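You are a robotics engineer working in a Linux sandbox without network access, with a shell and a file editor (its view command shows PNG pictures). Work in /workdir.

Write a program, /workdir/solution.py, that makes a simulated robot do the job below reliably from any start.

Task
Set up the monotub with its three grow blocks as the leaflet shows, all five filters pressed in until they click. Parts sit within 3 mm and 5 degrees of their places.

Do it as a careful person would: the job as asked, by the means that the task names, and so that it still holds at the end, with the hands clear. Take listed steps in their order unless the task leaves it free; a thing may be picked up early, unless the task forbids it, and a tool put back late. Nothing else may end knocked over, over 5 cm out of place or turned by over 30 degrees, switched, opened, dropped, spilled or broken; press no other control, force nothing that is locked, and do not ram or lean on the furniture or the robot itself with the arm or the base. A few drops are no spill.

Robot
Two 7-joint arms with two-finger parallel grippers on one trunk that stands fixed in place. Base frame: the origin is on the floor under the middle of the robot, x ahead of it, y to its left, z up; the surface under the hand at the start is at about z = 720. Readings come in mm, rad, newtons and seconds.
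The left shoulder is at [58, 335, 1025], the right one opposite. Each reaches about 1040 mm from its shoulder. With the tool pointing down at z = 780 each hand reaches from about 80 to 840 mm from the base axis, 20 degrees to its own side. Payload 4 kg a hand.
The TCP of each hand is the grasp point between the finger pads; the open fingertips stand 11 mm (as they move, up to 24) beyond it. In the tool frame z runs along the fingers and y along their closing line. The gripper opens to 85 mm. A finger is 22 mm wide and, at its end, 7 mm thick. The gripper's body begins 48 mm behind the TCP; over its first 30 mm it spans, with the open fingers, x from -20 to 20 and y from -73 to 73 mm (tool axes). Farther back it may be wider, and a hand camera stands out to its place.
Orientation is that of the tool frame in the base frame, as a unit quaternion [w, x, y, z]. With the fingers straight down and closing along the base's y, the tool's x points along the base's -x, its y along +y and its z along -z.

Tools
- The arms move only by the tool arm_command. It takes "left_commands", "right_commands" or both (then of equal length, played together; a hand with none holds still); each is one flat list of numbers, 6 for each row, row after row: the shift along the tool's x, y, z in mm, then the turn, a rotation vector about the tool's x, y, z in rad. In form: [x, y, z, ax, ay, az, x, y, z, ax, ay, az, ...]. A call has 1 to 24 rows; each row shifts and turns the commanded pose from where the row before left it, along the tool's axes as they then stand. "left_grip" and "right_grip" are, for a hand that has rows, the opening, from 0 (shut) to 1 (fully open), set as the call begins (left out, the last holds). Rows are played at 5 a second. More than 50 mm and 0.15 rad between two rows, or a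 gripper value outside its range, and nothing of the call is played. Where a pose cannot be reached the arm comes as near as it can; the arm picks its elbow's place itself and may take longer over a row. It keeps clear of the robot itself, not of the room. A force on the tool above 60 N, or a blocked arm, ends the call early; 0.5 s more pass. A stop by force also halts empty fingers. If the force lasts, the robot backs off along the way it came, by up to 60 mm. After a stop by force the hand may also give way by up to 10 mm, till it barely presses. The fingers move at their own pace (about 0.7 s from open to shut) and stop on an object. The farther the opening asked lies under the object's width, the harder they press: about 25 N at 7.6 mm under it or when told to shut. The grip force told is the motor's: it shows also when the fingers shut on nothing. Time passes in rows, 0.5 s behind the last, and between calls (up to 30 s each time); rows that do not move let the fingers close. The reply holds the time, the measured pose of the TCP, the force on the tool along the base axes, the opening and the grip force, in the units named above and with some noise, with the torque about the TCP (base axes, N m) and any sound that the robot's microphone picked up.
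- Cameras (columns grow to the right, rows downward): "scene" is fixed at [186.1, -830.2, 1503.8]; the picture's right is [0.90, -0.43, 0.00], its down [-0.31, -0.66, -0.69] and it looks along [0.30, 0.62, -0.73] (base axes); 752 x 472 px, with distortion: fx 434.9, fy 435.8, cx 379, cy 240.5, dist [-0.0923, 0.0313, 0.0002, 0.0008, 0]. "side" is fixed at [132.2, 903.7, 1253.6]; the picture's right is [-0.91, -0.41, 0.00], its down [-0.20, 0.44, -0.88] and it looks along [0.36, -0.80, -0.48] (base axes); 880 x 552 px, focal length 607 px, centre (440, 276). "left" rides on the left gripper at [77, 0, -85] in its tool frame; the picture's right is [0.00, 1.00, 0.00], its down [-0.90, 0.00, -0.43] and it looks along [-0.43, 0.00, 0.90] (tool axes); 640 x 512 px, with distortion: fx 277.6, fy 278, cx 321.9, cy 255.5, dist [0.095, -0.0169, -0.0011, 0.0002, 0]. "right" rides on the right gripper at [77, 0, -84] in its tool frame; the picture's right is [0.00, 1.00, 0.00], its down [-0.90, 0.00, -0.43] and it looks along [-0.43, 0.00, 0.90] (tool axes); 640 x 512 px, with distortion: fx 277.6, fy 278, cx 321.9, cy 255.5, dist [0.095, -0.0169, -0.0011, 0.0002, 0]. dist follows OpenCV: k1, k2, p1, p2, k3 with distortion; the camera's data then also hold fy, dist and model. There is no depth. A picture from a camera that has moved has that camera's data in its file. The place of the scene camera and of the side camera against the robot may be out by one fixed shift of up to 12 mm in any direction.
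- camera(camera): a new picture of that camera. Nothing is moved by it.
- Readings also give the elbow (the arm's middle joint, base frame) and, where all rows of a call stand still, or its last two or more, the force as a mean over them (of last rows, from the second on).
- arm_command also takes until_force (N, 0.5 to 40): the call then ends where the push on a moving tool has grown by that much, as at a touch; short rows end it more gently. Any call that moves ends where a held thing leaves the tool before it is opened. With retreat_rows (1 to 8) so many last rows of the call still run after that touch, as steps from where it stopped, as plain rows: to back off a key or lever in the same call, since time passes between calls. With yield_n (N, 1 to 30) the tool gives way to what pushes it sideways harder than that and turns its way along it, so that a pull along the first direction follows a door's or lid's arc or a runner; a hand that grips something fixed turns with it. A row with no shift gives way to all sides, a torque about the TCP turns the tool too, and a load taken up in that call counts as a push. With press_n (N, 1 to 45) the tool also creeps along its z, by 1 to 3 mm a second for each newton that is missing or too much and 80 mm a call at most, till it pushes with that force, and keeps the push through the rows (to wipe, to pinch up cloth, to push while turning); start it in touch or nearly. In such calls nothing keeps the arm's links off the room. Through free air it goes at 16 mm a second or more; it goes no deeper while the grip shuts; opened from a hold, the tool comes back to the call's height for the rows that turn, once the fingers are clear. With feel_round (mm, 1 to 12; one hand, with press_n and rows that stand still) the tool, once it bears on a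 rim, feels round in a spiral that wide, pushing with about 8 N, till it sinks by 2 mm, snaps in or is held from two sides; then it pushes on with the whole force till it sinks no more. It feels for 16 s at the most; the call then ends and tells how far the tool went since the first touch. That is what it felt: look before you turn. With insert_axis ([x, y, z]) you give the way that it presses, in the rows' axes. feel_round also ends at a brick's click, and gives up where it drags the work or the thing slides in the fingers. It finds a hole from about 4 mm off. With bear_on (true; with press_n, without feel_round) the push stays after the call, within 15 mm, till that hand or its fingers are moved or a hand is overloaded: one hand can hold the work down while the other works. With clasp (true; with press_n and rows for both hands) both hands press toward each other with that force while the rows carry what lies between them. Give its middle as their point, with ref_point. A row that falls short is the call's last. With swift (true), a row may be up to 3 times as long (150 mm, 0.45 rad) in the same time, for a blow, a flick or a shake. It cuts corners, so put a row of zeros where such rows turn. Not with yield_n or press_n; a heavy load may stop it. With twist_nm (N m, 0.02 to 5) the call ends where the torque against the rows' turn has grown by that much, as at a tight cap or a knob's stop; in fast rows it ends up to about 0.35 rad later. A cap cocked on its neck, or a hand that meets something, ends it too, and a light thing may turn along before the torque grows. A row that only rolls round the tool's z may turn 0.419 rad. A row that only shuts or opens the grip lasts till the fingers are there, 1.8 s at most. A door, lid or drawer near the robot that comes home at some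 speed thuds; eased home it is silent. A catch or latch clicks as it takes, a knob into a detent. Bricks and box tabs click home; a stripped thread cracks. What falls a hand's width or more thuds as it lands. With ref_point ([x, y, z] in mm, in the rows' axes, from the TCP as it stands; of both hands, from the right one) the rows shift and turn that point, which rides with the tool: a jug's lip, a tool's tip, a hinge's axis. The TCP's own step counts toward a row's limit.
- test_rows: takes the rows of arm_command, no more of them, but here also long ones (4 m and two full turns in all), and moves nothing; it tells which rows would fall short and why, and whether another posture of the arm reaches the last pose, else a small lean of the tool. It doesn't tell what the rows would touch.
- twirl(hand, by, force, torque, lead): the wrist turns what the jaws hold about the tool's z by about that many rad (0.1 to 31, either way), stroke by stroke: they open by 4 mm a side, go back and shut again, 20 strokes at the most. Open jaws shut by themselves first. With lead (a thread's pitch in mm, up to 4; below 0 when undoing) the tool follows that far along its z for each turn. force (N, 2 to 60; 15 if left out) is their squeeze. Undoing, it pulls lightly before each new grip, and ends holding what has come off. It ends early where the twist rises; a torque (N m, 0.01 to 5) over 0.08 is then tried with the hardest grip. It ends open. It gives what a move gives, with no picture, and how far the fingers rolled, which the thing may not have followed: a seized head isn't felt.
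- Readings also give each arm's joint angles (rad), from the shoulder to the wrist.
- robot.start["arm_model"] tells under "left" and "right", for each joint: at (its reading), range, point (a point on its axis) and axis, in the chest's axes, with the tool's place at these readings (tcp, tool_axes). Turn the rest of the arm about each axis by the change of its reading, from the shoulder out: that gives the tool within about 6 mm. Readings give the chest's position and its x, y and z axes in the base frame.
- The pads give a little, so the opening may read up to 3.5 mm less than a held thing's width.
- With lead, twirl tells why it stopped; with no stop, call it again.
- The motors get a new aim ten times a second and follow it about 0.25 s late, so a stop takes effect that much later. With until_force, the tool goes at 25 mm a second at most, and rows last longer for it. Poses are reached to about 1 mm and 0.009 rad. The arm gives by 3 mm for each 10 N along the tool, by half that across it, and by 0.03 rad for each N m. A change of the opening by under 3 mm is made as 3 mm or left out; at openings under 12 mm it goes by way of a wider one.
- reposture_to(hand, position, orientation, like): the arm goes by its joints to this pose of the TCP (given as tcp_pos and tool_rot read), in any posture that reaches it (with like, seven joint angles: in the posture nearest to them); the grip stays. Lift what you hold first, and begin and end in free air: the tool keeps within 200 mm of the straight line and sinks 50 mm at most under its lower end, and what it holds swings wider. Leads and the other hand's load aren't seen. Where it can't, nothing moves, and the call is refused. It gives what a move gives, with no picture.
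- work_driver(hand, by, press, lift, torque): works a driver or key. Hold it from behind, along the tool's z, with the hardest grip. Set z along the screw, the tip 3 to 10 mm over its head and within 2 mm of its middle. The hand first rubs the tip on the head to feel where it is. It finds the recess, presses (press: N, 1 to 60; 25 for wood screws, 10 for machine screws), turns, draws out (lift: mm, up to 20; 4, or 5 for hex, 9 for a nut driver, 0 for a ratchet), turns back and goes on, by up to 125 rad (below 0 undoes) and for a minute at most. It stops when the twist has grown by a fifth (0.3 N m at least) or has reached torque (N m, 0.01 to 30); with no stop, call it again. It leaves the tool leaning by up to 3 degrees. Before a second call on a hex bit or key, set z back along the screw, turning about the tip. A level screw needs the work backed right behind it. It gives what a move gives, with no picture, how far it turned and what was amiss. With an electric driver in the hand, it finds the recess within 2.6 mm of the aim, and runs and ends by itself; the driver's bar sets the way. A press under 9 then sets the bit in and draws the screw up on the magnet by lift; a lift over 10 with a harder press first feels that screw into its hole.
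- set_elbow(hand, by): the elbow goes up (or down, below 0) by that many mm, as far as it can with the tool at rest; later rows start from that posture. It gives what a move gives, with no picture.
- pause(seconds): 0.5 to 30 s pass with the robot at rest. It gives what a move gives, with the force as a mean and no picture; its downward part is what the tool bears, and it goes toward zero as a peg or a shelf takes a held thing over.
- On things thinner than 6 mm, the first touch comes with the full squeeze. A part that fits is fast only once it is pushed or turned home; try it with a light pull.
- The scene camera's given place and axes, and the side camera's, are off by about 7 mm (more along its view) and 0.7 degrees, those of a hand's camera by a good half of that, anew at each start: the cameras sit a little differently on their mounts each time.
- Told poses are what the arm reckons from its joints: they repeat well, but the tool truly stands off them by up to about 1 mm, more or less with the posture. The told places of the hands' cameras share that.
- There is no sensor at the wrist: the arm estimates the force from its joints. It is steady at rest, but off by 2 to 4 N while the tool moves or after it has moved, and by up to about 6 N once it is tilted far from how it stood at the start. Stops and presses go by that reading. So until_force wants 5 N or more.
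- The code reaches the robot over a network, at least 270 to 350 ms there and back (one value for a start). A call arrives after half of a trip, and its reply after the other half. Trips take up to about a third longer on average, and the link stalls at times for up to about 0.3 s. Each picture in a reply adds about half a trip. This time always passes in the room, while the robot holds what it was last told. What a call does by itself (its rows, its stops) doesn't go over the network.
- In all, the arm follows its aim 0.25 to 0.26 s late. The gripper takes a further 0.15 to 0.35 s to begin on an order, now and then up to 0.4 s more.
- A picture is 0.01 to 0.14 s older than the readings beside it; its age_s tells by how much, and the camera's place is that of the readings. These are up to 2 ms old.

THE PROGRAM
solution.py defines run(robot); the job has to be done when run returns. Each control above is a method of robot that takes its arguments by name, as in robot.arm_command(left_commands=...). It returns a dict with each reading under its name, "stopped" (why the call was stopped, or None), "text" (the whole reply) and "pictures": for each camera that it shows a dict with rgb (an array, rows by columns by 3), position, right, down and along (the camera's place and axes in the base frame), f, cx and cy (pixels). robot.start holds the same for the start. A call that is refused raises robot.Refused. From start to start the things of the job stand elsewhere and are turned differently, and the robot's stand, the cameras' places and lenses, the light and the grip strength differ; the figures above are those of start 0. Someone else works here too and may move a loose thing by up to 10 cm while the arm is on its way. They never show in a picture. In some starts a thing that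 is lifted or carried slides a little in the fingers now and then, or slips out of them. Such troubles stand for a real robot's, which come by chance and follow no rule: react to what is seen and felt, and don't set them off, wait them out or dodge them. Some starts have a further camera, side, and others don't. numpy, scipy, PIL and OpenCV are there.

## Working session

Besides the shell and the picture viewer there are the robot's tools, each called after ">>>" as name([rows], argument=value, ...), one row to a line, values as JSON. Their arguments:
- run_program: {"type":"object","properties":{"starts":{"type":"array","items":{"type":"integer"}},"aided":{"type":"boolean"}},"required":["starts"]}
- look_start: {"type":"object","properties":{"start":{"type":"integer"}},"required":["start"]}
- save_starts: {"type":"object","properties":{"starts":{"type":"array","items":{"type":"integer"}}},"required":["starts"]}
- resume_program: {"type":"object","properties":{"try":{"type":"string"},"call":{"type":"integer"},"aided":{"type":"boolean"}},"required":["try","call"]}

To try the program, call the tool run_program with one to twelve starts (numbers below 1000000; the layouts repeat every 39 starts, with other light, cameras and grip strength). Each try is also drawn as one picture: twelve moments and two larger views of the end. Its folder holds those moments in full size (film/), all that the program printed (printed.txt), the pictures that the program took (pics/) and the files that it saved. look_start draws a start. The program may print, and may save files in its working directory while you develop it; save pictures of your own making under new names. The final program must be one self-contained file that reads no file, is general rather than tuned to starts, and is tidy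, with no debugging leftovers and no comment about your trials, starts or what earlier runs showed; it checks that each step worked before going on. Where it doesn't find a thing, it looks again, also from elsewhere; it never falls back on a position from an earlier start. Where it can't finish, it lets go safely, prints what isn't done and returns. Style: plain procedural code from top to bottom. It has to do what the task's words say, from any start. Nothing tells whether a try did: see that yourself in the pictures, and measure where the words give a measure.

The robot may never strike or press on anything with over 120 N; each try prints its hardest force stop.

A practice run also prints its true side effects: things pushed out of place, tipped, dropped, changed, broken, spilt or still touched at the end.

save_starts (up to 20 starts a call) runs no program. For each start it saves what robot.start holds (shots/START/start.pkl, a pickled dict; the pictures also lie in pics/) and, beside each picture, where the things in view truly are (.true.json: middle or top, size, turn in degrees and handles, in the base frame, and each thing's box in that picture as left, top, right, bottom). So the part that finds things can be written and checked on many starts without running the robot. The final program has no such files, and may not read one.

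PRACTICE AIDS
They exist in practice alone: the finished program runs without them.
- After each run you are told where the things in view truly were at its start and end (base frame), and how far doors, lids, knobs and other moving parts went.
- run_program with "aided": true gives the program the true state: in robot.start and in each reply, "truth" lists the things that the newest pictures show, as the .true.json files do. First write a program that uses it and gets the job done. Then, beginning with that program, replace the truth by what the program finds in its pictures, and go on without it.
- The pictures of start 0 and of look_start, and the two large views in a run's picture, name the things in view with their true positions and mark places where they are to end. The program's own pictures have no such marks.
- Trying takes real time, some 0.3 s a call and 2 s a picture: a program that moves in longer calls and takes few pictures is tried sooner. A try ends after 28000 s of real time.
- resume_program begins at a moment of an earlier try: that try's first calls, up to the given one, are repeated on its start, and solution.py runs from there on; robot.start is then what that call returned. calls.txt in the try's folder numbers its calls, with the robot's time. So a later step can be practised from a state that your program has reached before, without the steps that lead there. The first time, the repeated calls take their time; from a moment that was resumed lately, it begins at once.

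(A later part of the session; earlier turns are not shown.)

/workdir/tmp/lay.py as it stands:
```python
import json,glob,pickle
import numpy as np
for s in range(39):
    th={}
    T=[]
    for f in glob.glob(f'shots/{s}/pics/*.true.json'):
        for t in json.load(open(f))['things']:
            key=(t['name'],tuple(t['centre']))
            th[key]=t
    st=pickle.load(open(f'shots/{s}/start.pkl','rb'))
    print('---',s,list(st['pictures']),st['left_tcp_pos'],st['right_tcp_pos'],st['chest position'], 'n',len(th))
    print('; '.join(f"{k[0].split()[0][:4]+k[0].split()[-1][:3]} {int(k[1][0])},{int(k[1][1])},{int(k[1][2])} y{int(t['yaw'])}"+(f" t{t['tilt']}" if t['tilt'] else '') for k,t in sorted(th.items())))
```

```bash
cd /workdir && cat m1.py m2.py m3.py m4.py && cat runs/007_start0/log.txt && cat runs/007_start0/calls.txt | tail -50 && python3 tmp/lay.py | head -60
```

```text
from meas import *
def lid(D):
    o=rec(151,106,30,20,6); E=[loop(o,D['d'],D['zt'],U,O),loop(o,D['db'],0,Dn,O)]; S=[solid_box([-151,-106,0],[151,106,10]),solid_box([-D['hx'],-D['hy'],0],[D['hx'],D['hy'],38])]
    for k in 'gn':
        T=frame([D[k+'x'],D[k+'y'],0])
        E+=[mv(loop(rnd(),D[k+'i'],D['zc'],U,I),T),mv(loop(rnd(),D[k+'o'],D['zc'],U),T),mv(loop(rnd(),D[k+'b'],D['zb'],Dn,I),T)]
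    T=frame([D['fx'],D['fy'],0]); o=rec(0.,0.,6,6)
    sq=lambda h: rec(h,h,8,8,3)
    E+=[mv(loop(sq(D['fo']),0,D['fz'],U,O),T),mv(loop(sq(D['fi']),0,D['fz'],U,I),T),mv(loop(rnd(),D['fh'],D['zt'],U,I),T),mv(loop(rnd(),D['fh'],D['zb'],Dn,I),T)]
    for k in range(4): S.append(solid_box([D['fi'],-D['fo'],0],[D['fo'],D['fo'],D['fz']],T@frame(R=rz(90*k))))
    E+=[loop(rec(D['hx'],D['hy'],2,14,3),0,D['hz'],U,O)]
    return cat(E),S
D=dict(d=0,db=0,zt=14.5,zb=11.5,zc=19.2,gx=-88,gy=42,gi=21,gb=20,go=25,nx=-88,ny=-50,ni=12,nb=11,no=16,fx=85,fy=0,fo=28.6,fi=26.8,fz=22.3,fh=21.5,hx=7,hy=40,hz=39.5)
if __name__=='__main__':
  P=B(3,7,11,15,19,22,26,30,34)
  kw=dict(fixed=('d',),freecal=True,reaches=(5,4,3,3,3,2,2,2,2,2,1.5,1.5,1.5))
  D1,inst,cal=measure(lid,D,[(frame([629,-335,720],rz(-94)),XY,P)],**kw)
  for p in P+A(54,57,61):
    _,i,_=measure(lid,D1,[(inst[0][0],np.ones(6),[p])],cal=cal,fixed=D1.keys(),quiet=True,reaches=(3,3,2,2,2))
    T=i[0][0]; print(p['file'][-13:],(T[:3,3]-inst[0][0][:3,3]).round(2),(Rot.from_matrix(T[:3,:3]@inst[0][0][:3,:3].T).as_rotvec()*57.3).round(2), (toolpose(p)[:3,3]-p['reading']['right_tcp_pos']).round(2) if 'reading' in p else '')
  for p in P:
    R=toolpose(p)[:3,:3]; p['position']=np.array(p['reading']['right_tcp_pos'])+R@MP
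  measure(lid,D,[(frame([629,-335,720],rz(-94)),XY,P)],**kw)
from meas import *
def fing(D):
    E=[]
    for s in (1,-1):
        yi=s*D['yi']+D['y0']; yo=s*(D['yi']+D['th'])+D['y0']; X=[1,0,0]; t=D['tip']; x=D['x']
        E+=[seg([x,yi,t-34],[x,yi,t-2],14,X),seg([x,yo,t-34],[x,yo,t-2],14,X),seg([x,yi+s,t],[x,yo-s,t],5,X),seg([x,yi+s,t-D['len']],[x,yo-s,t-D['len']],5,X)]
    return cat(E),[]
for n in (3,11,22,26,30):
    p=B(n); w=p[0]['reading']['right_grip_width']; print(w/2,tip(w))
    measure(fing,dict(yi=w/2+.5,y0=0,th=7,tip=tip(w),x=11,len=37.5),[(None,np.zeros(6),p)],fixed=('x',),out=f'tmp/f{n}.png',reaches=(8,6,4,3,2,2),gain=1.8,cols=2)
tile([cv2.imread(f'tmp/f{n}.png')[:,:900] for n in (3,22,26)],'tmp/a.png',2)
ims=[]
for n in (3,26,22):
    p=B(n)[0]; T=toolpose(p)
    ims.append(rect(p,T[:3,3]+T[:3,:3]@[11,0,-20],T[:3,1],-T[:3,2],80,50,0.18,2.2))
p=B(68)[0]; T=toolpose(p)
ims.append(rect(p,T[:3,3]+T[:3,:3]@[11,0,-20],T[:3,1],-T[:3,2],80,50,0.18,2.2))
tile(ims,'tmp/a.png',2)
from meas import *
import meas
def block(D):
    E=[]; r=D['r']; o=rec(D['hx']-r,D['hy']-r,6,14,2); n=6
    for top,zc in ((1,D['h']-r),(-1,r)):
        for k in range(n):
            a=(k+.5)*np.pi/2/n; d=np.pi/4/n
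            E.append(loop(o,r*np.cos(a),zc+top*r*np.sin(a),(np.cos(a-d),top*np.sin(a-d)),(np.cos(a+d),top*np.sin(a+d))))
    E.append(flank(r,8,52,24,6,.5,(D['hx']-r,D['hy']-r)))
    return cat(E),[]
D=dict(hx=27.5,hy=65,h=60,r=3)
D,inst,cal=measure(block,D,[(frame([448,364,720],rz(-91)),XY,B(49,53,57,61)+A(86,90)),(frame([574,477,720],rz(-55)),XY,B(49,53,57)+A(86))],freecal=True,out='tmp/b.png',cols=5,reaches=(6,5,4,3,3,2,2,2,2,1.5,1.5))
def grid(D):
    o=rec(D['hx'],D['hy'],28,18,3); E=[loop(o,0,D['zt'],U,O),loop(o,0,D['z0'],Dn,O)]; S=[]
    for k in (-1,0,1):
        T=frame([k*D['pitch'],0,0])
        E+=[mv(loop(rec(D['px'],D['py'],6,14,4),0,D['pz'],U,O),T),mv(loop(rec(D['px'],D['py'],6,14,6),-D['pw'],D['pz'],U,I),T)]
    for k in (-1,1):
        T=frame([k*D['fx'],0,0]); E+=[mv(loop(rec(D['ft'],D['fy'],2,10,1.5),0,D['fz'],U,O),T)]; S+=[solid_box([-3,-25,0],[3,25,39],T)]
    return cat(E),S
D=dict(hx=138,hy=93,zt=4,z0=0,pitch=82.5,px=34.3,py=72.5,pz=19,pw=3,fx=41.3,ft=3.5,fy=25,fz=40)
D,inst,cal=measure(grid,D,[(frame([756,162,720],rz(58)),XY,B(64,68,49,53,57,61)+A(81))],cal=cal,freecal=True,fixed=('d',),out='tmp/a.png',cols=3,gain=2.2,reaches=(5,4,4,4,3,3,3,2,2,2,2,1.5,1.5))
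def tub(D):
    E=[loop(rec(D['hx'],D['hy'],28,18,12),0,D['h'],U)];S=[]
    for sx in (1,-1):
        for sy in (1,-1):
            T=frame([0,sy*D['gy'],D['gz']],ry(90*sx))
            E+=[mv(cat([loop(rnd(),D['ro'],D['x1'],U,O),loop(rnd(),D['ro'],D['x0'],Dn,O),flank(D['ro'],147,153,48,2),loop(rnd(),D['ri'],D['x1'],U,I),loop(rnd(),D['rb'],D['xb'],Dn,I)]),T)]
    return cat(E),S
D=dict(hx=145,hy=100,h=130,gy=45,gz=93,ro=19,x1=155,x0=145,ri=12,rb=11,xb=143)
D,inst,cal=measure(tub,D,[(frame([391,12,720],rz(-92)),XY,B(34,38,42,72,76,80)),(frame([450,0,720],rz(-90)),XY,B(11,15)+A(67,72)),(frame([451,-3,720],rz(-90)),XY,A(90,96))],cal=cal,out='tmp/c.png',cols=4,gain=1.3,reaches=(8,6,5,4,4,4,3,3,3,2,2,2,2,1.5,1.5))
from meas import *
def gauge(D):
    E=[lathe([(0,0),(D['rs']-1.5,0),(D['rs'],1.5),(D['rs'],D['z1']),(D['r'],D['z1']),(D['r'],D['z2']),(D['rt'],D['h']),(0,D['h'])]),flank(D['r'],13,22),flank(D['rs'],3,9),loop(rnd(),D['rd'],D['zd'],U)]
    return cat(E),[solid_cyl(24.8,12.5,23)]
D=dict(rs=19.5,z1=12,r=25,z2=24,rt=23,h=26,rd=20,zd=26)
measure(gauge,D,[(frame([316,-377,720]),XY,A(40,45)+B(7,11,30))],out='tmp/f1.png',cols=5,fixed=('h',))
def ff(D):
    E=[lathe([(0,0),(D['rs']-1,0),(D['rs'],1),(D['rs'],D['z1']),(D['r'],D['z1']),(D['r'],D['z2']),(D['rt'],D['h']),(0,D['h'])]),flank(D['r'],6,15),loop(rnd(),D['rd'],D['zd'],U)]
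    return cat(E),[solid_cyl(24.8,5.5,15)]
D=dict(rs=20,z1=5,r=25,z2=16,rt=23,h=18,rd=20,zd=18)
measure(ff,D,[(frame([405,-496,720]),XY,A(22,26,45)+B(26))],out='tmp/f2.png',cols=5,fixed=('h',))
def noz(D):
    E=[lathe([(0,0),(D['rs']-1.5,0),(D['rs'],1.5),(D['rs'],D['z1']),(D['r'],D['z1']),(D['r'],D['z2']),(D['r']-2,D['z2']+2),(D['rt'],D['z2']+2),(D['rt'],D['h']),(0,D['h'])]),flank(D['r'],14,25),flank(D['rs'],3,9),flank(D['rt'],32,43),loop(rnd(),D['rd'],D['h'],U)]
    return cat(E),[solid_cyl(14.8,12.5,27),solid_cyl(5.8,27,43)]
D=dict(rs=10.5,z1=12,r=15,z2=28,rt=6,h=44,rd=4)
measure(noz,D,[(frame([386,-586,720]),XY,A(31,35)+B(11,26))],out='tmp/f3.png',cols=5)
def fan(D):
    o=rec(D['a'],D['a'],8,8,4)
    E=[loop(o,0,D['h'],U,O),loop(o,0,0,Dn,O),flank(3,3,21,24,4,.5,(D['a']-3,D['a']-3)),loop(rnd(),D['ri'],D['h'],U),loop(rnd(24),D['rh'],D['zh'],U,O)]
    return cat(E),[]
D=dict(a=25,h=24,ri=21,rh=8,zh=16)
measure(fan,D,[(frame([421,-381,720],rz(77)),XY,A(13,17)+B(7,11,15,26))],out='tmp/f4.png',cols=6,gain=1.5)
def filt(D):
    E=[loop(octa(D['a']),0,D['z1'],Dn,O),loop(octa(D['a']),0,D['z2'],O,(.7,.7)),loop(octa(D['a']),-D['ch'],D['z3'],U,(.7,.7)),flank(D['a']/np.cos(np.pi/8),-2,11,8,5,.5),
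       lathe([(0,D['z0']),(D['rs']-D['cs'],D['z0']),(D['rs'],D['z0']+D['cs']),(D['rs'],0)]),flank(D['rs'],-12,-5),loop(rnd(),D['rd'],D['z3'],U)]
    return cat(E),[solid_cyl(18.3,-3.3,13,n=8),solid_cyl(10,-12,0)]
D=dict(a=18.5,z1=-3.5,z2=13,z3=14.5,ch=1.5,z0=-14.5,rs=10.5,cs=2,rd=14)
F=lambda x,y,a:frame([x,y,738.5],rz(a)@ry(90))
measure(filt,D,[(F(425,-234,-120),XY,A(5,8,67)+B(7,30,34)),(F(408,-294,-121),XY,A(5,67)+B(7,30,34)),(F(410,236,90),XY,A(86,90)+B(80,61))],out='tmp/f5.png',cols=6,fixed=('z3',),reaches=(10,8,6,5,4,3,3,2,2,2,1.5))
ims=[cv2.imread(f'tmp/f{k}.png') for k in range(1,6)]
cv2.imwrite('tmp/a.png',np.vstack([cv2.copyMakeBorder(i[:600],0,0,0,1810-i.shape[1],0) for i in ims]))
p=A(81)[0]; cv2.imwrite('tmp/b.png',np.clip(cv2.resize(rgb(p)[::-1,::-1,::-1][170:420,50:400],None,fx=4,fy=4,interpolation=cv2.INTER_CUBIC)*2.2,0,255))
l to [409.  246.  746.6] err [1.1 0.2 0. ] F [-1.2, -2.3, 1.1] w 52.4 0.0 t 120.2 
l to [409.  246.  746.6] err [0.9 0.1 0. ] F [-1.4, -2.4, 1.4] w 36.7 24.2 t 121.8 
l to [409.  246.  896.6] err [ 1.1 -0.1 -0.1] F [-1.1, 0.5, -0.9] w 36.7 24.7 t 123.8 
l to [494.  186.8 820.1] err [ 0.8 -0.4  0.2] F [-3.2, 0.5, 2.1] w 36.7 25.1 t 126.5 
l to [494.  185.3 820.1] err [0.9 0.  0.1] F [-2.4, -0.1, 1.5] w 36.7 25.0 t 128.2 
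l to [494.  183.8 820.1] err [ 1.2 -0.1 -0.2] F [-2.1, 0.0, 1.9] w 36.7 24.7 t 129.4 
l to [494.  182.3 820.1] err [ 1.   0.  -0.1] F [-1.9, -0.3, 1.4] w 36.7 24.6 t 130.6 
l to [494.  180.8 820.1] err [ 0.7 -0.6  0. ] F [-1.9, -0.1, 0.6] w 36.7 24.8 t 131.8 
l to [494.  179.3 820.1] err [ 1.3 -0.7 -0.2] F [-2.4, 0.0, 0.6] w 36.7 24.8 t 133.0 
l to [494.  177.8 820.1] err [ 0.8 -0.1  0.1] F [-1.9, 0.2, 0.5] w 36.7 25.0 t 134.2 
l to [494.  176.3 820.1] err [1.2 0.1 0.1] F [-2.0, 0.0, 0.6] w 36.7 24.3 t 135.4 
l to [494.  174.8 820.1] err [ 1.2 -1.   0. ] F [-2.1, -0.1, -0.8] w 36.7 24.7 t 136.7 
l to [494.  173.3 820.1] err [0.8 0.  0. ] F [-1.4, 0.5, -1.4] w 36.7 24.1 t 137.9 
l to [494.  171.8 820.1] err [ 1.2  1.5 -0.2] F [-1.8, 4.1, -1.0] w 36.7 24.6 t 139.1 
    [('monotub', [449.0, 4.0, 785.0], -90.0, 0)]
l to [494.  183.8 820.1] err [ 1.  -1.   0.3] F [-1.7, 0.6, -0.4] w 36.7 24.9 t 141.1 
    [('monotub', [449.0, 4.0, 785.0], -90.0, 0)]
r to [ 449.  -139.5  900. ] err [0.1 0.5 0.3] F [1.6, 1.5, 0.8] w 25.5 0.1 t 147.1 
r to [ 449.  -139.5  848. ] err [0.6 0.4 0.2] F [1.9, 2.9, 0.2] w 25.5 0.0 t 150.0 
r to [ 449.  -139.5  848. ] err [0.6 0.6 0.5] F [2.1, 3.2, 1.1] w 2.8 20.9 t 151.6 
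    [('monotub', [449.0, 4.0, 785.0], -90.0, 0)]
l to [494.  184.8 820.1] err [ 1.2 -0.7 -0.3] F [-3.5, -0.1, 0.3] w 36.7 25.1 t 153.9 
l to [494.  183.3 820.1] err [ 1.   0.  -0.1] F [-2.8, 0.3, 0.2] w 36.7 24.5 t 155.6 
        holder [449.6, -139.0, 848.4] [1.9, 3.2, 1.7] [0.08, -0.42, 0.04]
l to [494.  181.8 820.1] err [ 1.3  0.1 -0.1] F [-2.6, 0.8, 0.9] w 36.7 24.2 t 156.8 
        holder [449.6, -139.0, 848.4] [1.2, 3.1, 0.4] [0.06, -0.38, 0.11]
l to [494.  180.3 820.1] err [ 0.8 -0.6 -0.3] F [-2.9, 0.6, 1.3] w 36.7 25.0 t 158.0 
        holder [449.6, -139.0, 848.4] [1.9, 3.2, 1.6] [0.1, -0.4, 0.14]
l to [494.  178.8 820.1] err [ 1.3 -0.6  0. ] F [-4.0, 0.7, 2.2] w 36.7 24.7 t 159.3 
        holder [449.6, -139.0, 848.4] [1.1, 3.1, 0.3] [0.05, -0.5, 0.07]
l to [494.  177.3 820.1] err [0.7 0.1 0. ] F [-3.2, 0.8, 2.2] w 36.7 24.7 t 160.5 
        holder [449.6, -139.0, 848.4] [1.4, 3.1, 2.3] [0.06, -0.36, 0.03]
l to [494.  175.8 820.1] err [ 1.1  0.2 -0.1] F [-3.1, 0.2, 1.7] w 36.7 24.4 t 161.7 
        holder [449.6, -139.0, 848.4] [2.4, 3.4, 0.3] [0.05, -0.3, 0.01]
l to [494.  174.3 820.1] err [ 1.3 -0.7 -0.2] F [-2.8, 0.3, 1.6] w 36.7 25.2 t 162.9 
        holder [449.6, -139.0, 848.4] [1.7, 3.0, 1.9] [-0.05, -0.23, -0.04]
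l to [494.  172.8 820.1] err [ 0.9  0.4 -0.2] F [-2.0, 1.2, 1.9] w 36.7 24.6 t 164.1 
        holder [449.6, -139.0, 848.4] [2.2, 3.2, 0.5] [0.04, -0.21, -0.01]
l to [494.  171.3 820.1] err [1.  1.4 0. ] F [-2.4, 4.2, 2.4] w 36.7 25.2 t 165.3 
        holder [449.6, -139.0, 848.4] [1.3, 2.7, 2.3] [0.03, -0.19, 0.01]
l to [494.  169.8 820.1] err [ 1.3  2.5 -0.1] F [-2.1, 5.6, 2.3] w 36.7 24.5 t 166.6 
        holder [449.5, -139.4, 848.4] [1.7, 2.0, 0.1] [0.01, -0.22, -0.02]
l to [494.  168.3 820.1] err [ 1.4  3.9 -0.1] F [-2.9, 7.3, 2.9] w 36.7 25.0 t 167.8 
        holder [449.5, -139.6, 848.4] [1.7, 0.7, 0.1] [0.01, -0.23, -0.06]
l to [494.  166.8 820.1] err [1.6 4.9 0. ] F [-2.6, 8.5, 2.8] w 36.7 25.1 t 169.0 
        holder [449.4, -139.9, 848.6] [1.5, -0.2, 0.2] [0.0, -0.23, -0.05]
l to [494.  165.3 820.1] err [ 1.4  6.  -0.2] F [-2.0, 9.7, 2.6] w 36.7 24.8 t 170.3 
        holder [449.3, -140.6, 848.4] [0.7, -1.2, 0.1] [0.0, -0.21, -0.06]
l to [494.  163.8 820.1] err [ 2.   6.3 -0.1] F [-2.9, 11.1, 3.9] w 36.7 24.9 t 171.5 
        holder [449.2, -141.5, 848.4] [1.4, -2.3, 1.5] [-0.02, -0.22, -0.04]
l to [494.  162.3 820.1] err [ 2.2  6.9 -0.2] F [-2.8, 12.1, 3.7] w 36.7 24.6 t 172.7 
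        holder [449.1, -142.3, 848.5] [0.8, -3.5, 0.2] [0.01, -0.2, -0.1]
l to [494.  160.8 820.1] err [ 2.3  7.5 -0.3] F [-2.7, 13.1, 4.2] w 36.7 24.5 t 174.0 
        holder [449.0, -142.9, 848.5] [1.0, -4.4, 1.2] [-0.04, -0.26, -0.13]
l to [494.  163.8 820.1] err [ 2.3  4.7 -0.3] F [-2.1, 8.6, 3.0] w 36.7 25.0 t 175.5 
l to [494.  163.8 820.1] err [ 1.1 -0.1 -0.1] F [-1.7, 0.4, 2.4] w 51.5 0.0 t 176.9 
l to [494.  163.8 890.1] err [ 1.1 -0.4 -0.1] F [-0.4, -0.4, -1.0] w 51.5 0.0 t 178.3 
    [('monotub', [450.0, 2.0, 785.0], -90.0, 0), ('vent filt', [496.0, 161.0, 812.0], 117.0, 91), ('vent filt', [398.0, 183.0, 738.0], -22.0, 90), ('vent filt', [408.0, -294.0, 738.0], -58.0, 90), ('vent filt', [425.0, -234.0, 738.0], -60.0, 90)]
61 120.2 s arm_command
62 121.8 s arm_command
63 123.8 s arm_command
64 124.2 s camera
65 126.5 s arm_command
66 126.8 s camera
67 128.2 s arm_command
68 129.4 s arm_command
69 130.6 s arm_command
70 131.8 s arm_command
71 133.0 s arm_command
72 134.2 s arm_command
73 135.4 s arm_command
74 136.7 s arm_command
75 137.9 s arm_command
76 139.1 s arm_command
77 139.4 s camera
78 139.9 s camera
79 141.1 s arm_command
80 141.3 s camera
81 147.1 s arm_command
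82 150.0 s arm_command
83 151.6 s arm_command
84 151.9 s camera
85 152.4 s camera
86 153.9 s arm_command
87 154.2 s camera
88 155.6 s arm_command
89 156.8 s arm_command
90 158.0 s arm_command
91 159.3 s arm_command
92 160.5 s arm_command
93 161.7 s arm_command
94 162.9 s arm_command
95 164.1 s arm_command
96 165.3 s arm_command
97 166.6 s arm_command
98 167.8 s arm_command
99 169.0 s arm_command
100 170.3 s arm_command
101 171.5 s arm_command
102 172.7 s arm_command
103 174.0 s arm_command
104 174.3 s camera
105 175.5 s arm_command
106 176.9 s arm_command
107 178.3 s arm_command
108 178.6 s camera
109 179.1 s camera
110 179.6 s camera
--- 0 ['scene', 'right', 'left', 'side'] [479.4, 256.6, 1063.4] [515.4, -171.5, 1042.0] [0.1, 0.1, 1024.8] n 14
airfan 421,-381,732 y77; draigri 756,162,740 y58; fanfil 405,-496,729 y117; growblo 412,497,750 y166; growblo 448,364,750 y-91; growblo 574,477,750 y-55; humigau 316,-377,733 y-142; mistnoz 386,-586,742 y-163; monomon 450,0,785 y-90; monolid 629,-335,740 y-94; ventfil 398,183,738 y-22 t90; ventfil 408,-294,738 y-58 t90; ventfil 410,236,738 y-24 t90; ventfil 425,-234,738 y-60 t90
--- 1 ['scene', 'right', 'left', 'side'] [516.6, 168.7, 1013.7] [528.4, -337.1, 995.3] [0.1, -0.0, 1024.8] n 15
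airfan 447,-712,732 y-120; draigri 779,31,740 y-84; fanfil 437,-481,729 y-168; growblo 401,495,750 y-104; growblo 651,470,750 y-119; growblo 673,344,750 y-93; humigau 661,-181,733 y91; leaflea 880,-408,853 y-88; mistnoz 374,-613,742 y-33; monomon 450,-100,785 y-90; monolid 626,-465,740 y-88; ventfil 368,-366,738 y-20 t90; ventfil 402,123,738 y-42 t90; ventfil 480,-326,738 y-37 t90; ventfil 521,90,738 y-12 t90
--- 2 ['scene', 'right', 'left', 'side'] [485.4, 396.6, 1016.7] [523.5, -144.1, 1030.0] [0.0, 0.0, 1024.8] n 14
airfan 646,-520,732 y-13; draigri 905,401,740 y-107; fanfil 536,-290,729 y80; growblo 514,689,750 y86; growblo 532,549,750 y-93; growblo 545,457,750 y89; humigau 462,-334,733 y-179; mistnoz 577,-484,742 y-159; monomon 592,101,785 y3; monolid 730,-213,740 y95; ventfil 495,-106,738 y-60 t90; ventfil 518,344,738 y-34 t90; ventfil 558,-177,738 y-54 t90; ventfil 609,308,738 y-1 t90
--- 3 ['scene', 'right', 'left', 'side'] [439.8, 135.3, 1097.8] [485.9, -243.1, 1035.8] [0.1, -0.0, 1024.8] n 14
airfan 436,-513,732 y-96; draigri 765,297,740 y107; fanfil 381,-346,729 y78; growblo 390,348,750 y2; growblo 521,356,750 y-1; growblo 525,556,750 y-17; humigau 484,-408,733 y69; mistnoz 488,-610,742 y-167; monomon 602,-98,785 y-161; monolid 674,-428,740 y-93; ventfil 412,109,738 y-41 t90; ventfil 473,-335,738 y-36 t90; ventfil 518,-287,738 y-33 t90; ventfil 573,130,738 y-29 t90
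--- 4 ['scene', 'right', 'left', 'side'] [446.6, 111.0, 1063.4] [457.6, -293.6, 1065.5] [-0.1, -0.0, 1024.7] n 14
airfan 471,-766,732 y-166; draigri 687,139,740 y120; fanfil 328,-429,729 y-7; growblo 414,185,750 y143; growblo 446,306,750 y-97; growblo 505,413,750 y79; humigau 706,-299,733 y160; mistnoz 459,-505,742 y-110; monomon 459,-216,785 y82; monolid 634,-566,740 y-88; ventfil 389,58,738 y-42 t90; ventfil 393,-11,738 y-39 t90; ventfil 422,-410,738 y-23 t90; ventfil 486,-442,738 y-19 t90
--- 5 ['scene', 'right', 'left', 'side'] [538.2, 75.7, 1008.9] [506.3, -383.9, 993.3] [-0.2, -0.1, 1024.6] n 15
airfan 384,-556,732 y-70; draigri 614,277,740 y-11; fanfil 312,-465,729 y-6; growblo 343,400,750 y-167; growblo 355,250,750 y-65; growblo 433,553,750 y-91; humigau 442,-662,733 y-155; leaflea 826,-448,853 y-87; mistnoz 310,-544,742 y-63; monomon 546,-52,785 y163; monolid 583,-450,740 y-90; ventfil 294,137,738 y-21 t90; ventfil 328,24,738 y-13 t90; ventfil 346,-387,738 y-34 t90; ventfil 474,-261,738 y-45 t90
--- 6 ['scene', 'right', 'left', 'side'] [432.9, 329.5, 1086.9] [373.7, -46.3, 1024.0] [-0.0, -0.0, 1024.5] n 14
airfan 524,-309,732 y-145; draigri 789,407,740 y117; fanfil 437,-259,729 y67; growblo 504,639,750 y-158; growblo 514,414,750 y-76; growblo 522,511,750 y-90; humigau 747,-20,733 y-6; mistnoz 455,-135,742 y141; monomon 550,50,785 y-90; monolid 731,-269,740 y-91; ventfil 485,329,738 y-3 t90; ventfil 517,-232,738 y-17 t90; ventfil 527,-167,738 y-14 t90; ventfil 556,313,738 y-47 t90
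--- 7 ['scene', 'right', 'left', 'side'] [532.3, 105.1, 996.4] [481.2, -416.7, 1082.9] [-0.1, 0.1, 1024.8] n 15
airfan 405,-493,732 y75; draigri 639,295,740 y133; fanfil 302,-448,729 y-60; growblo 359,316,750 y-96; growblo 366,222,750 y-90; growblo 372,427,750 y-91; humigau 442,-717,733 y-45; leaflea 835,-383,853 y-92; mistnoz 314,-307,742 y-86; monomon 488,-102,785 y116; monolid 578,-446,740 y-89; ventfil 326,132,738 y-43 t90; ventfil 354,-375,738 y-31 t90; ventfil 411,-318,738 y-58 t90; ventfil 419,123,738 y-21 t90
--- 8 ['scene', 'right', 'left', 'side'] [406.4, 213.3, 1084.9] [449.8, -95.8, 1077.5] [-0.1, -0.0, 1024.8] n 14
airfan 362,-490,732 y-166; draigri 716,473,740 y-128; fanfil 362,-114,729 y-30; growblo 368,379,750 y-86; growblo 430,488,750 y-106; growblo 444,627,750 y48; humigau 374,-324,733 y-131; mistnoz 464,-572,742 y-159; monomon 594,55,785 y-138; monolid 661,-298,740 y-88; ventfil 386,-218,738 y-3 t90; ventfil 386,283,738 y-44 t90; ventfil 486,271,738 y-14 t90; ventfil 492,-175,738 y-54 t90
--- 9 ['scene', 'right', 'left', 'side'] [437.3, 142.1, 1084.8] [449.3, -305.3, 1043.8] [-0.0, -0.0, 1025.0] n 14
airfan 527,-458,732 y-95; draigri 732,231,740 y171; fanfil 517,-620,729 y-92; growblo 451,247,750 y-101; growblo 472,376,750 y-99; growblo 557,497,750 y-102; humigau 448,-423,733 y-157; mistnoz 521,-299,742 y148; monomon 500,-100,785 y-90; monolid 682,-449,740 y-89; ventfil 410,-327,738 y-29 t90; ventfil 435,78,738 y-25 t90; ventfil 519,92,738 y-38 t90; ventfil 521,-377,738 y-26 t90
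--- 10 ['scene', 'right', 'left', 'side'] [431.4, 330.6, 1100.6] [373.1, -47.2, 1070.2] [-0.0, -0.0, 1024.8] n 14
airfan 374,-314,732 y-6; draigri 765,197,740 y-118; fanfil 450,-271,729 y-86; growblo 396,599,750 y-101; growblo 432,374,750 y-86; growblo 495,464,750 y-92; humigau 423,-144,733 y-88; mistnoz 588,-526,742 y13; monomon 450,50,785 y-90; monolid 631,-288,740 y-88; ventfil 365,293,738 y-11 t90; ventfil 380,-215,738 y-45 t90; ventfil 485,-193,738 y-22 t90; ventfil 531,271,738 y-7 t90
--- 11 ['scene', 'right', 'left', 'side'] [445.6, 113.9, 1088.3] [490.4, -308.3, 995.4] [-0.0, 0.0, 1024.7] n 15
airfan 399,-649,732 y-48; draigri 662,368,740 y120; fanfil 461,-439,729 y162; growblo 359,491,750 y-158; growblo 397,219,750 y-92; growblo 417,313,750 y90; humigau 338,-447,733 y79; leaflea 879,-429,853 y-86; mistnoz 350,-281,742 y17; monomon 577,-108,785 y103; monolid 635,-489,740 y-92; ventfil 354,-337,738 y-37 t90; ventfil 420,108,738 y-42 t90; ventfil 438,-332,738 y-27 t90; ventfil 585,143,738 y-53 t90
--- 12 ['scene', 'right', 'left', 'side'] [518.2, 273.8, 998.1] [428.2, -167.2, 1082.0] [0.1, -0.0, 1024.8] n 14
airfan 479,-532,732 y57; draigri 801,252,740 y-98; fanfil 438,-339,729 y79; growblo 413,541,750 y-168; growblo 458,417,750 y-96; growblo 502,318,750 y-84; humigau 664,-181,733 y-1; mistnoz 477,-198,742 y99; monomon 490,-13,785 y87; monolid 689,-446,740 y-89; ventfil 414,-224,738 y7 t90; ventfil 430,201,738 y6 t90; ventfil 553,185,738 y-37 t90; ventfil 569,-254,738 y-54 t90
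--- 13 ['scene', 'right', 'left', 'side'] [439.3, 135.9, 1088.3] [484.1, -248.1, 1031.9] [-0.0, -0.1, 1024.8] n 14
airfan 491,-212,732 y-24; draigri 755,333,740 y-12; fanfil 517,-429,729 y-105; growblo 445,381,750 y-99; growblo 461,280,750 y-85; growblo 462,526,750 y-20; humigau 416,-385,733 y-37; mistnoz 450,-575,742 y-169; monomon 588,6,785 y39; monolid 690,-390,740 y-91; ventfil 410,-225,738 y-42 t90; ventfil 473,210,738 y-28 t90; ventfil 498,-320,738 y-7 t90; ventfil 527,204,738 y-28 t90
--- 14 ['scene', 'right', 'left', 'side'] [466.2, 279.0, 1037.0] [436.7, -142.6, 1047.7] [0.0, 0.0, 1024.8] n 14
airfan 464,-502,732 y162; draigri 776,402,740 y163; fanfil 433,-325,729 y-121; growblo 460,599,750 y69; growblo 469,329,750 y-96; growblo 500,438,750 y-76; humigau 460,-191,733 y-163; mistnoz 509,-624,742 y44; monomon 530,33,785 y34; monolid 707,-352,740 y-91; ventfil 450,248,738 y-15 t90; ventfil 520,-300,738 y-34 t90; ventfil 533,-197,738 y-50 t90; ventfil 575,250,738 y-20 t90
--- 15 ['scene', 'right', 'left', 'side'] [447.1, 108.9, 1092.4] [434.5, -326.8, 1058.0] [-0.0, 0.1, 1024.7] n 14
airfan 450,-390,732 y-83; draigri 682,282,740 y-115; fanfil 347,-379,729 y148; growblo 343,215,750 y-180; growblo 400,496,750 y118; growblo 439,305,750 y-9; humigau 347,-592,733 y171; mistnoz 406,-490,742 y135; monomon 454,-75,785 y-102; monolid 644,-426,740 y-90; ventfil 383,-288,738 y-46 t90; ventfil 442,196,738 y-1 t90; ventfil 476,-302,738 y-46 t90; ventfil 480,125,738 y-48 t90
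--- 16 ['scene', 'right', 'left', 'side'] [512.2, 181.8, 1025.5] [517.6, -167.0, 993.7] [-0.1, 0.1, 1024.8] n 14
airfan 462,-538,732 y-142; draigri 789,132,740 y142; fanfil 414,-433,729 y-78; growblo 450,340,750 y71; growblo 485,483,750 y-84; growblo 694,452,750 y90; humigau 487,-337,733 y11; mistnoz 544,-446,742 y159; monomon 500,0,785 y-90; monolid 703,-387,740 y-90; ventfil 410,-270,738 y-33 t90; ventfil 422,198,738 y-56 t90; ventfil 491,-238,738 y-27 t90; ventfil 533,245,738 y-59 t90
--- 17 ['scene', 'right', 'left', 'side'] [453.2, 77.9, 1070.8] [473.4, -357.8, 1082.3] [0.0, -0.1, 1024.9] n 14
airfan 595,-457,732 y24; draigri 813,251,740 y128; fanfil 619,-687,729 y114; growblo 511,423,750 y94; growblo 514,285,750 y-58; growblo 786,-93,750 y-29; humigau 498,-412,733 y89; mistnoz 503,-528,742 y-6; monomon 518,-112,785 y85; monolid 765,-420,740 y89; ventfil 457,151,738 y-40 t90; ventfil 481,-334,738 y-56 t90; ventfil 579,143,738 y-23 t90; ventfil 589,-365,738 y9 t90
--- 18 ['scene', 'right', 'left', 'side'] [453.1, 78.3, 1027.1] [426.3, -337.5, 1092.3] [-0.0, -0.2, 1024.8] n 14
airfan 294,-378,732 y19; draigri 739,356,740 y-16; fanfil 299,-508,729 y158; growblo 317,503,750 y-176; growblo 380,316,750 y48; growblo 747,42,750 y152; humigau 392,-572,733 y2; mistnoz 426,-367,742 y-119; monomon 479,-22,785 y-105; monolid 589,-387,740 y-93; ventfil 307,142,738 y-39 t90; ventfil 316,-280,738 y-9 t90; ventfil 403,189,738 y-27 t90; ventfil 431,-283,738 y-45 t90
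--- 19 ['scene', 'right', 'left', 'side'] [512.9, 179.1, 1044.2] [478.5, -258.4, 1011.3] [-0.1, 0.1, 1024.8] n 14
airfan 605,-480,732 y16; draigri 877,370,740 y26; fanfil 490,-231,729 y-2; growblo 491,299,750 y1; growblo 611,365,750 y2; growblo 614,589,750 y-92; humigau 589,-384,733 y-6; mistnoz 520,-378,742 y-11; monomon 681,-11,785 y-62; monolid 783,-350,740 y-90; ventfil 562,212,738 y-15 t90; ventfil 565,-269,738 y-24 t90; ventfil 622,266,738 y-26 t90; ventfil 638,-242,738 y-20 t90
--- 20 ['scene', 'right', 'left', 'side'] [446.7, 310.5, 1091.5] [374.2, -37.2, 1085.9] [-0.0, -0.1, 1024.8] n 14
airfan 543,-478,732 y11; draigri 788,432,740 y84; fanfil 551,-298,729 y109; growblo 510,518,750 y127; growblo 545,383,750 y95; growblo 603,629,750 y-89; humigau 466,-96,733 y-43; mistnoz 459,-407,742 y-124; monomon 603,134,785 y1; monolid 731,-321,740 y-94; ventfil 505,303,738 y-35 t90; ventfil 507,-221,738 y-55 t90; ventfil 565,-154,738 y-59 t90; ventfil 607,293,738 y-45 t90
--- 21 ['scene', 'right', 'left', 'side'] [444.1, 119.9, 1095.7] [470.0, -273.0, 1053.0] [-0.1, 0.0, 1024.7] n 14
airfan 491,-699,732 y-158; draigri 925,90,740 y-61; fanfil 577,-684,729 y-14; growblo 493,401,750 y-22; growblo 500,269,750 y-99; growblo 601,172,750 y-94; humigau 754,-216,733 y92; mistnoz 525,-334,742 y147; monomon 550,-150,785 y-90; monolid 734,-505,740 y-91; ventfil 443,-363,738 y-49 t90; ventfil 545,-422,738 y-51 t90; ventfil 588,27,738 y-24 t90; ventfil 685,64,738 y-10 t90
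--- 22 ['scene', 'right', 'left', 'side'] [455.0, 70.9, 1074.4] [437.1, -411.1, 1086.7] [-0.1, -0.1, 1024.9] n 14
airfan 396,-604,732 y-70; draigri 721,248,740 y80; fanfil 436,-333,729 y72; growblo 362,425,750 y-16; growblo 400,165,750 y-87; growblo 403,273,750 y-100; humigau 428,-505,733 y-146; mistnoz 364,-695,742 y-5; monomon 479,-86,785 y0; monolid 628,-458,740 y-91; ventfil 349,50,738 y-24 t90; ventfil 353,-275,738 y-50 t90; ventfil 443,-428,738 y-38 t90; ventfil 512,73,738 y-49 t90
--- 23 ['scene', 'right', 'left', 'side'] [443.8, 120.0, 1079.8] [406.8, -214.5, 1087.4] [-0.0, 0.0, 1024.8] n 14
airfan 413,-665,732 y1; draigri 717,244,740 y42; fanfil 365,-499,729 y-98; growblo 324,491,750 y100; growblo 351,300,750 y-105; growblo 367,402,750 y-91; humigau 365,-412,733 y-56; mistnoz 376,-603,742 y83; monomon 501,-86,785 y-171; monolid 583,-400,740 y-90; ventfil 326,212,738 y-34 t90; ventfil 363,-283,738 y-42 t90; ventfil 381,-340,738 y-13 t90; ventfil 397,149,738 y-16 t90
--- 24 ['scene', 'right', 'left', 'side'] [490.3, 234.2, 1046.1] [426.7, -171.0, 1101.1] [-0.1, -0.0, 1024.8] n 14
airfan 562,-587,732 y15; draigri 796,344,740 y151; fanfil 523,-507,729 y175; growblo 516,504,750 y39; growblo 532,366,750 y-100; growblo 689,571,750 y-62; humigau 550,-338,733 y-79; mistnoz 540,-113,742 y149; monomon 570,43,785 y178; monolid 735,-317,740 y-95; ventfil 459,246,738 y-21 t90; ventfil 497,-169,738 y-30 t90; ventfil 518,222,738 y-56 t90; ventfil 650,-119,738 y10 t90
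--- 25 ['scene', 'right', 'left', 'side'] [443.4, 122.3, 1046.7] [497.1, -314.4, 1036.5] [-0.1, -0.2, 1024.8] n 14
airfan 500,-593,732 y84; draigri 806,168,740 y-11; fanfil 413,-566,729 y41; growblo 479,356,750 y-81; growblo 503,236,750 y94; growblo 509,487,750 y-110; humigau 525,-495,733 y138; mistnoz 396,-462,742 y14; monomon 576,-146,785 y172; monolid 683,-450,740 y-90; ventfil 428,140,738 y-28 t90; ventfil 458,-328,738 y-30 t90; ventfil 531,-341,738 y-34 t90; ventfil 555,49,738 y2 t90
--- 26 ['scene', 'right', 'left', 'side'] [515.0, 357.9, 993.2] [447.5, -106.7, 1091.5] [0.1, -0.0, 1024.7] n 14
airfan 362,-502,732 y-42; draigri 755,260,740 y-11; fanfil 538,-588,729 y157; growblo 386,447,750 y-98; growblo 410,354,750 y-90; growblo 525,567,750 y29; humigau 651,-27,733 y11; mistnoz 480,-474,742 y162; monomon 465,35,785 y-96; monolid 632,-361,740 y-91; ventfil 362,-293,738 y-27 t90; ventfil 376,254,738 y-10 t90; ventfil 437,-234,738 y-16 t90; ventfil 478,264,738 y-31 t90
--- 27 ['scene', 'right', 'left', 'side'] [515.7, 171.6, 994.5] [467.1, -278.1, 1081.1] [0.2, 0.2, 1024.9] n 14
airfan 527,-607,732 y36; draigri 733,82,740 y73; fanfil 460,-439,729 y-137; growblo 430,308,750 y-52; growblo 467,459,750 y113; growblo 627,373,750 y-118; humigau 402,-572,733 y100; mistnoz 343,-235,742 y133; monomon 450,-50,785 y-90; monolid 637,-377,740 y-95; ventfil 348,-297,738 y0 t90; ventfil 432,-230,738 y-46 t90; ventfil 480,147,738 y-40 t90; ventfil 541,183,738 y-31 t90
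--- 28 ['scene', 'right', 'left', 'side'] [480.1, 254.9, 1059.1] [407.0, -213.9, 1088.9] [0.1, 0.0, 1024.8] n 14
airfan 582,-498,732 y-17; draigri 907,263,740 y-15; fanfil 472,-377,729 y-75; growblo 495,323,750 y101; growblo 504,549,750 y-62; growblo 505,406,750 y-90; humigau 566,-346,733 y51; mistnoz 422,-289,742 y53; monomon 563,6,785 y-118; monolid 739,-346,740 y-90; ventfil 500,-264,738 y-55 t90; ventfil 507,227,738 y-2 t90; ventfil 577,-258,738 y-50 t90; ventfil 577,212,738 y-31 t90
--- 29 ['scene', 'right', 'left', 'side'] [476.2, 262.6, 1043.7] [535.8, -90.4, 997.5] [0.1, 0.1, 1024.9] n 15
airfan 368,-589,732 y106; draigri 743,297,740 y-125; fanfil 430,-375,729 y10; growblo 394,476,750 y-88; growblo 437,371,750 y-91; growblo 455,635,750 y-52; humigau 381,-271,733 y136; leaflea 860,-301,853 y-88; mistnoz 467,-492,742 y57; monomon 450,50,785 y-90; monolid 622,-271,740 y-88; ventfil 398,273,738 y-65 t90; ventfil 462,-140,738 y-10 t90; ventfil 468,-209,738 y-60 t90; ventfil 511,286,738 y-14 t90Exception ignored on flushing sys.stdout:
BrokenPipeError: [Errno 32] Broken pipe
```

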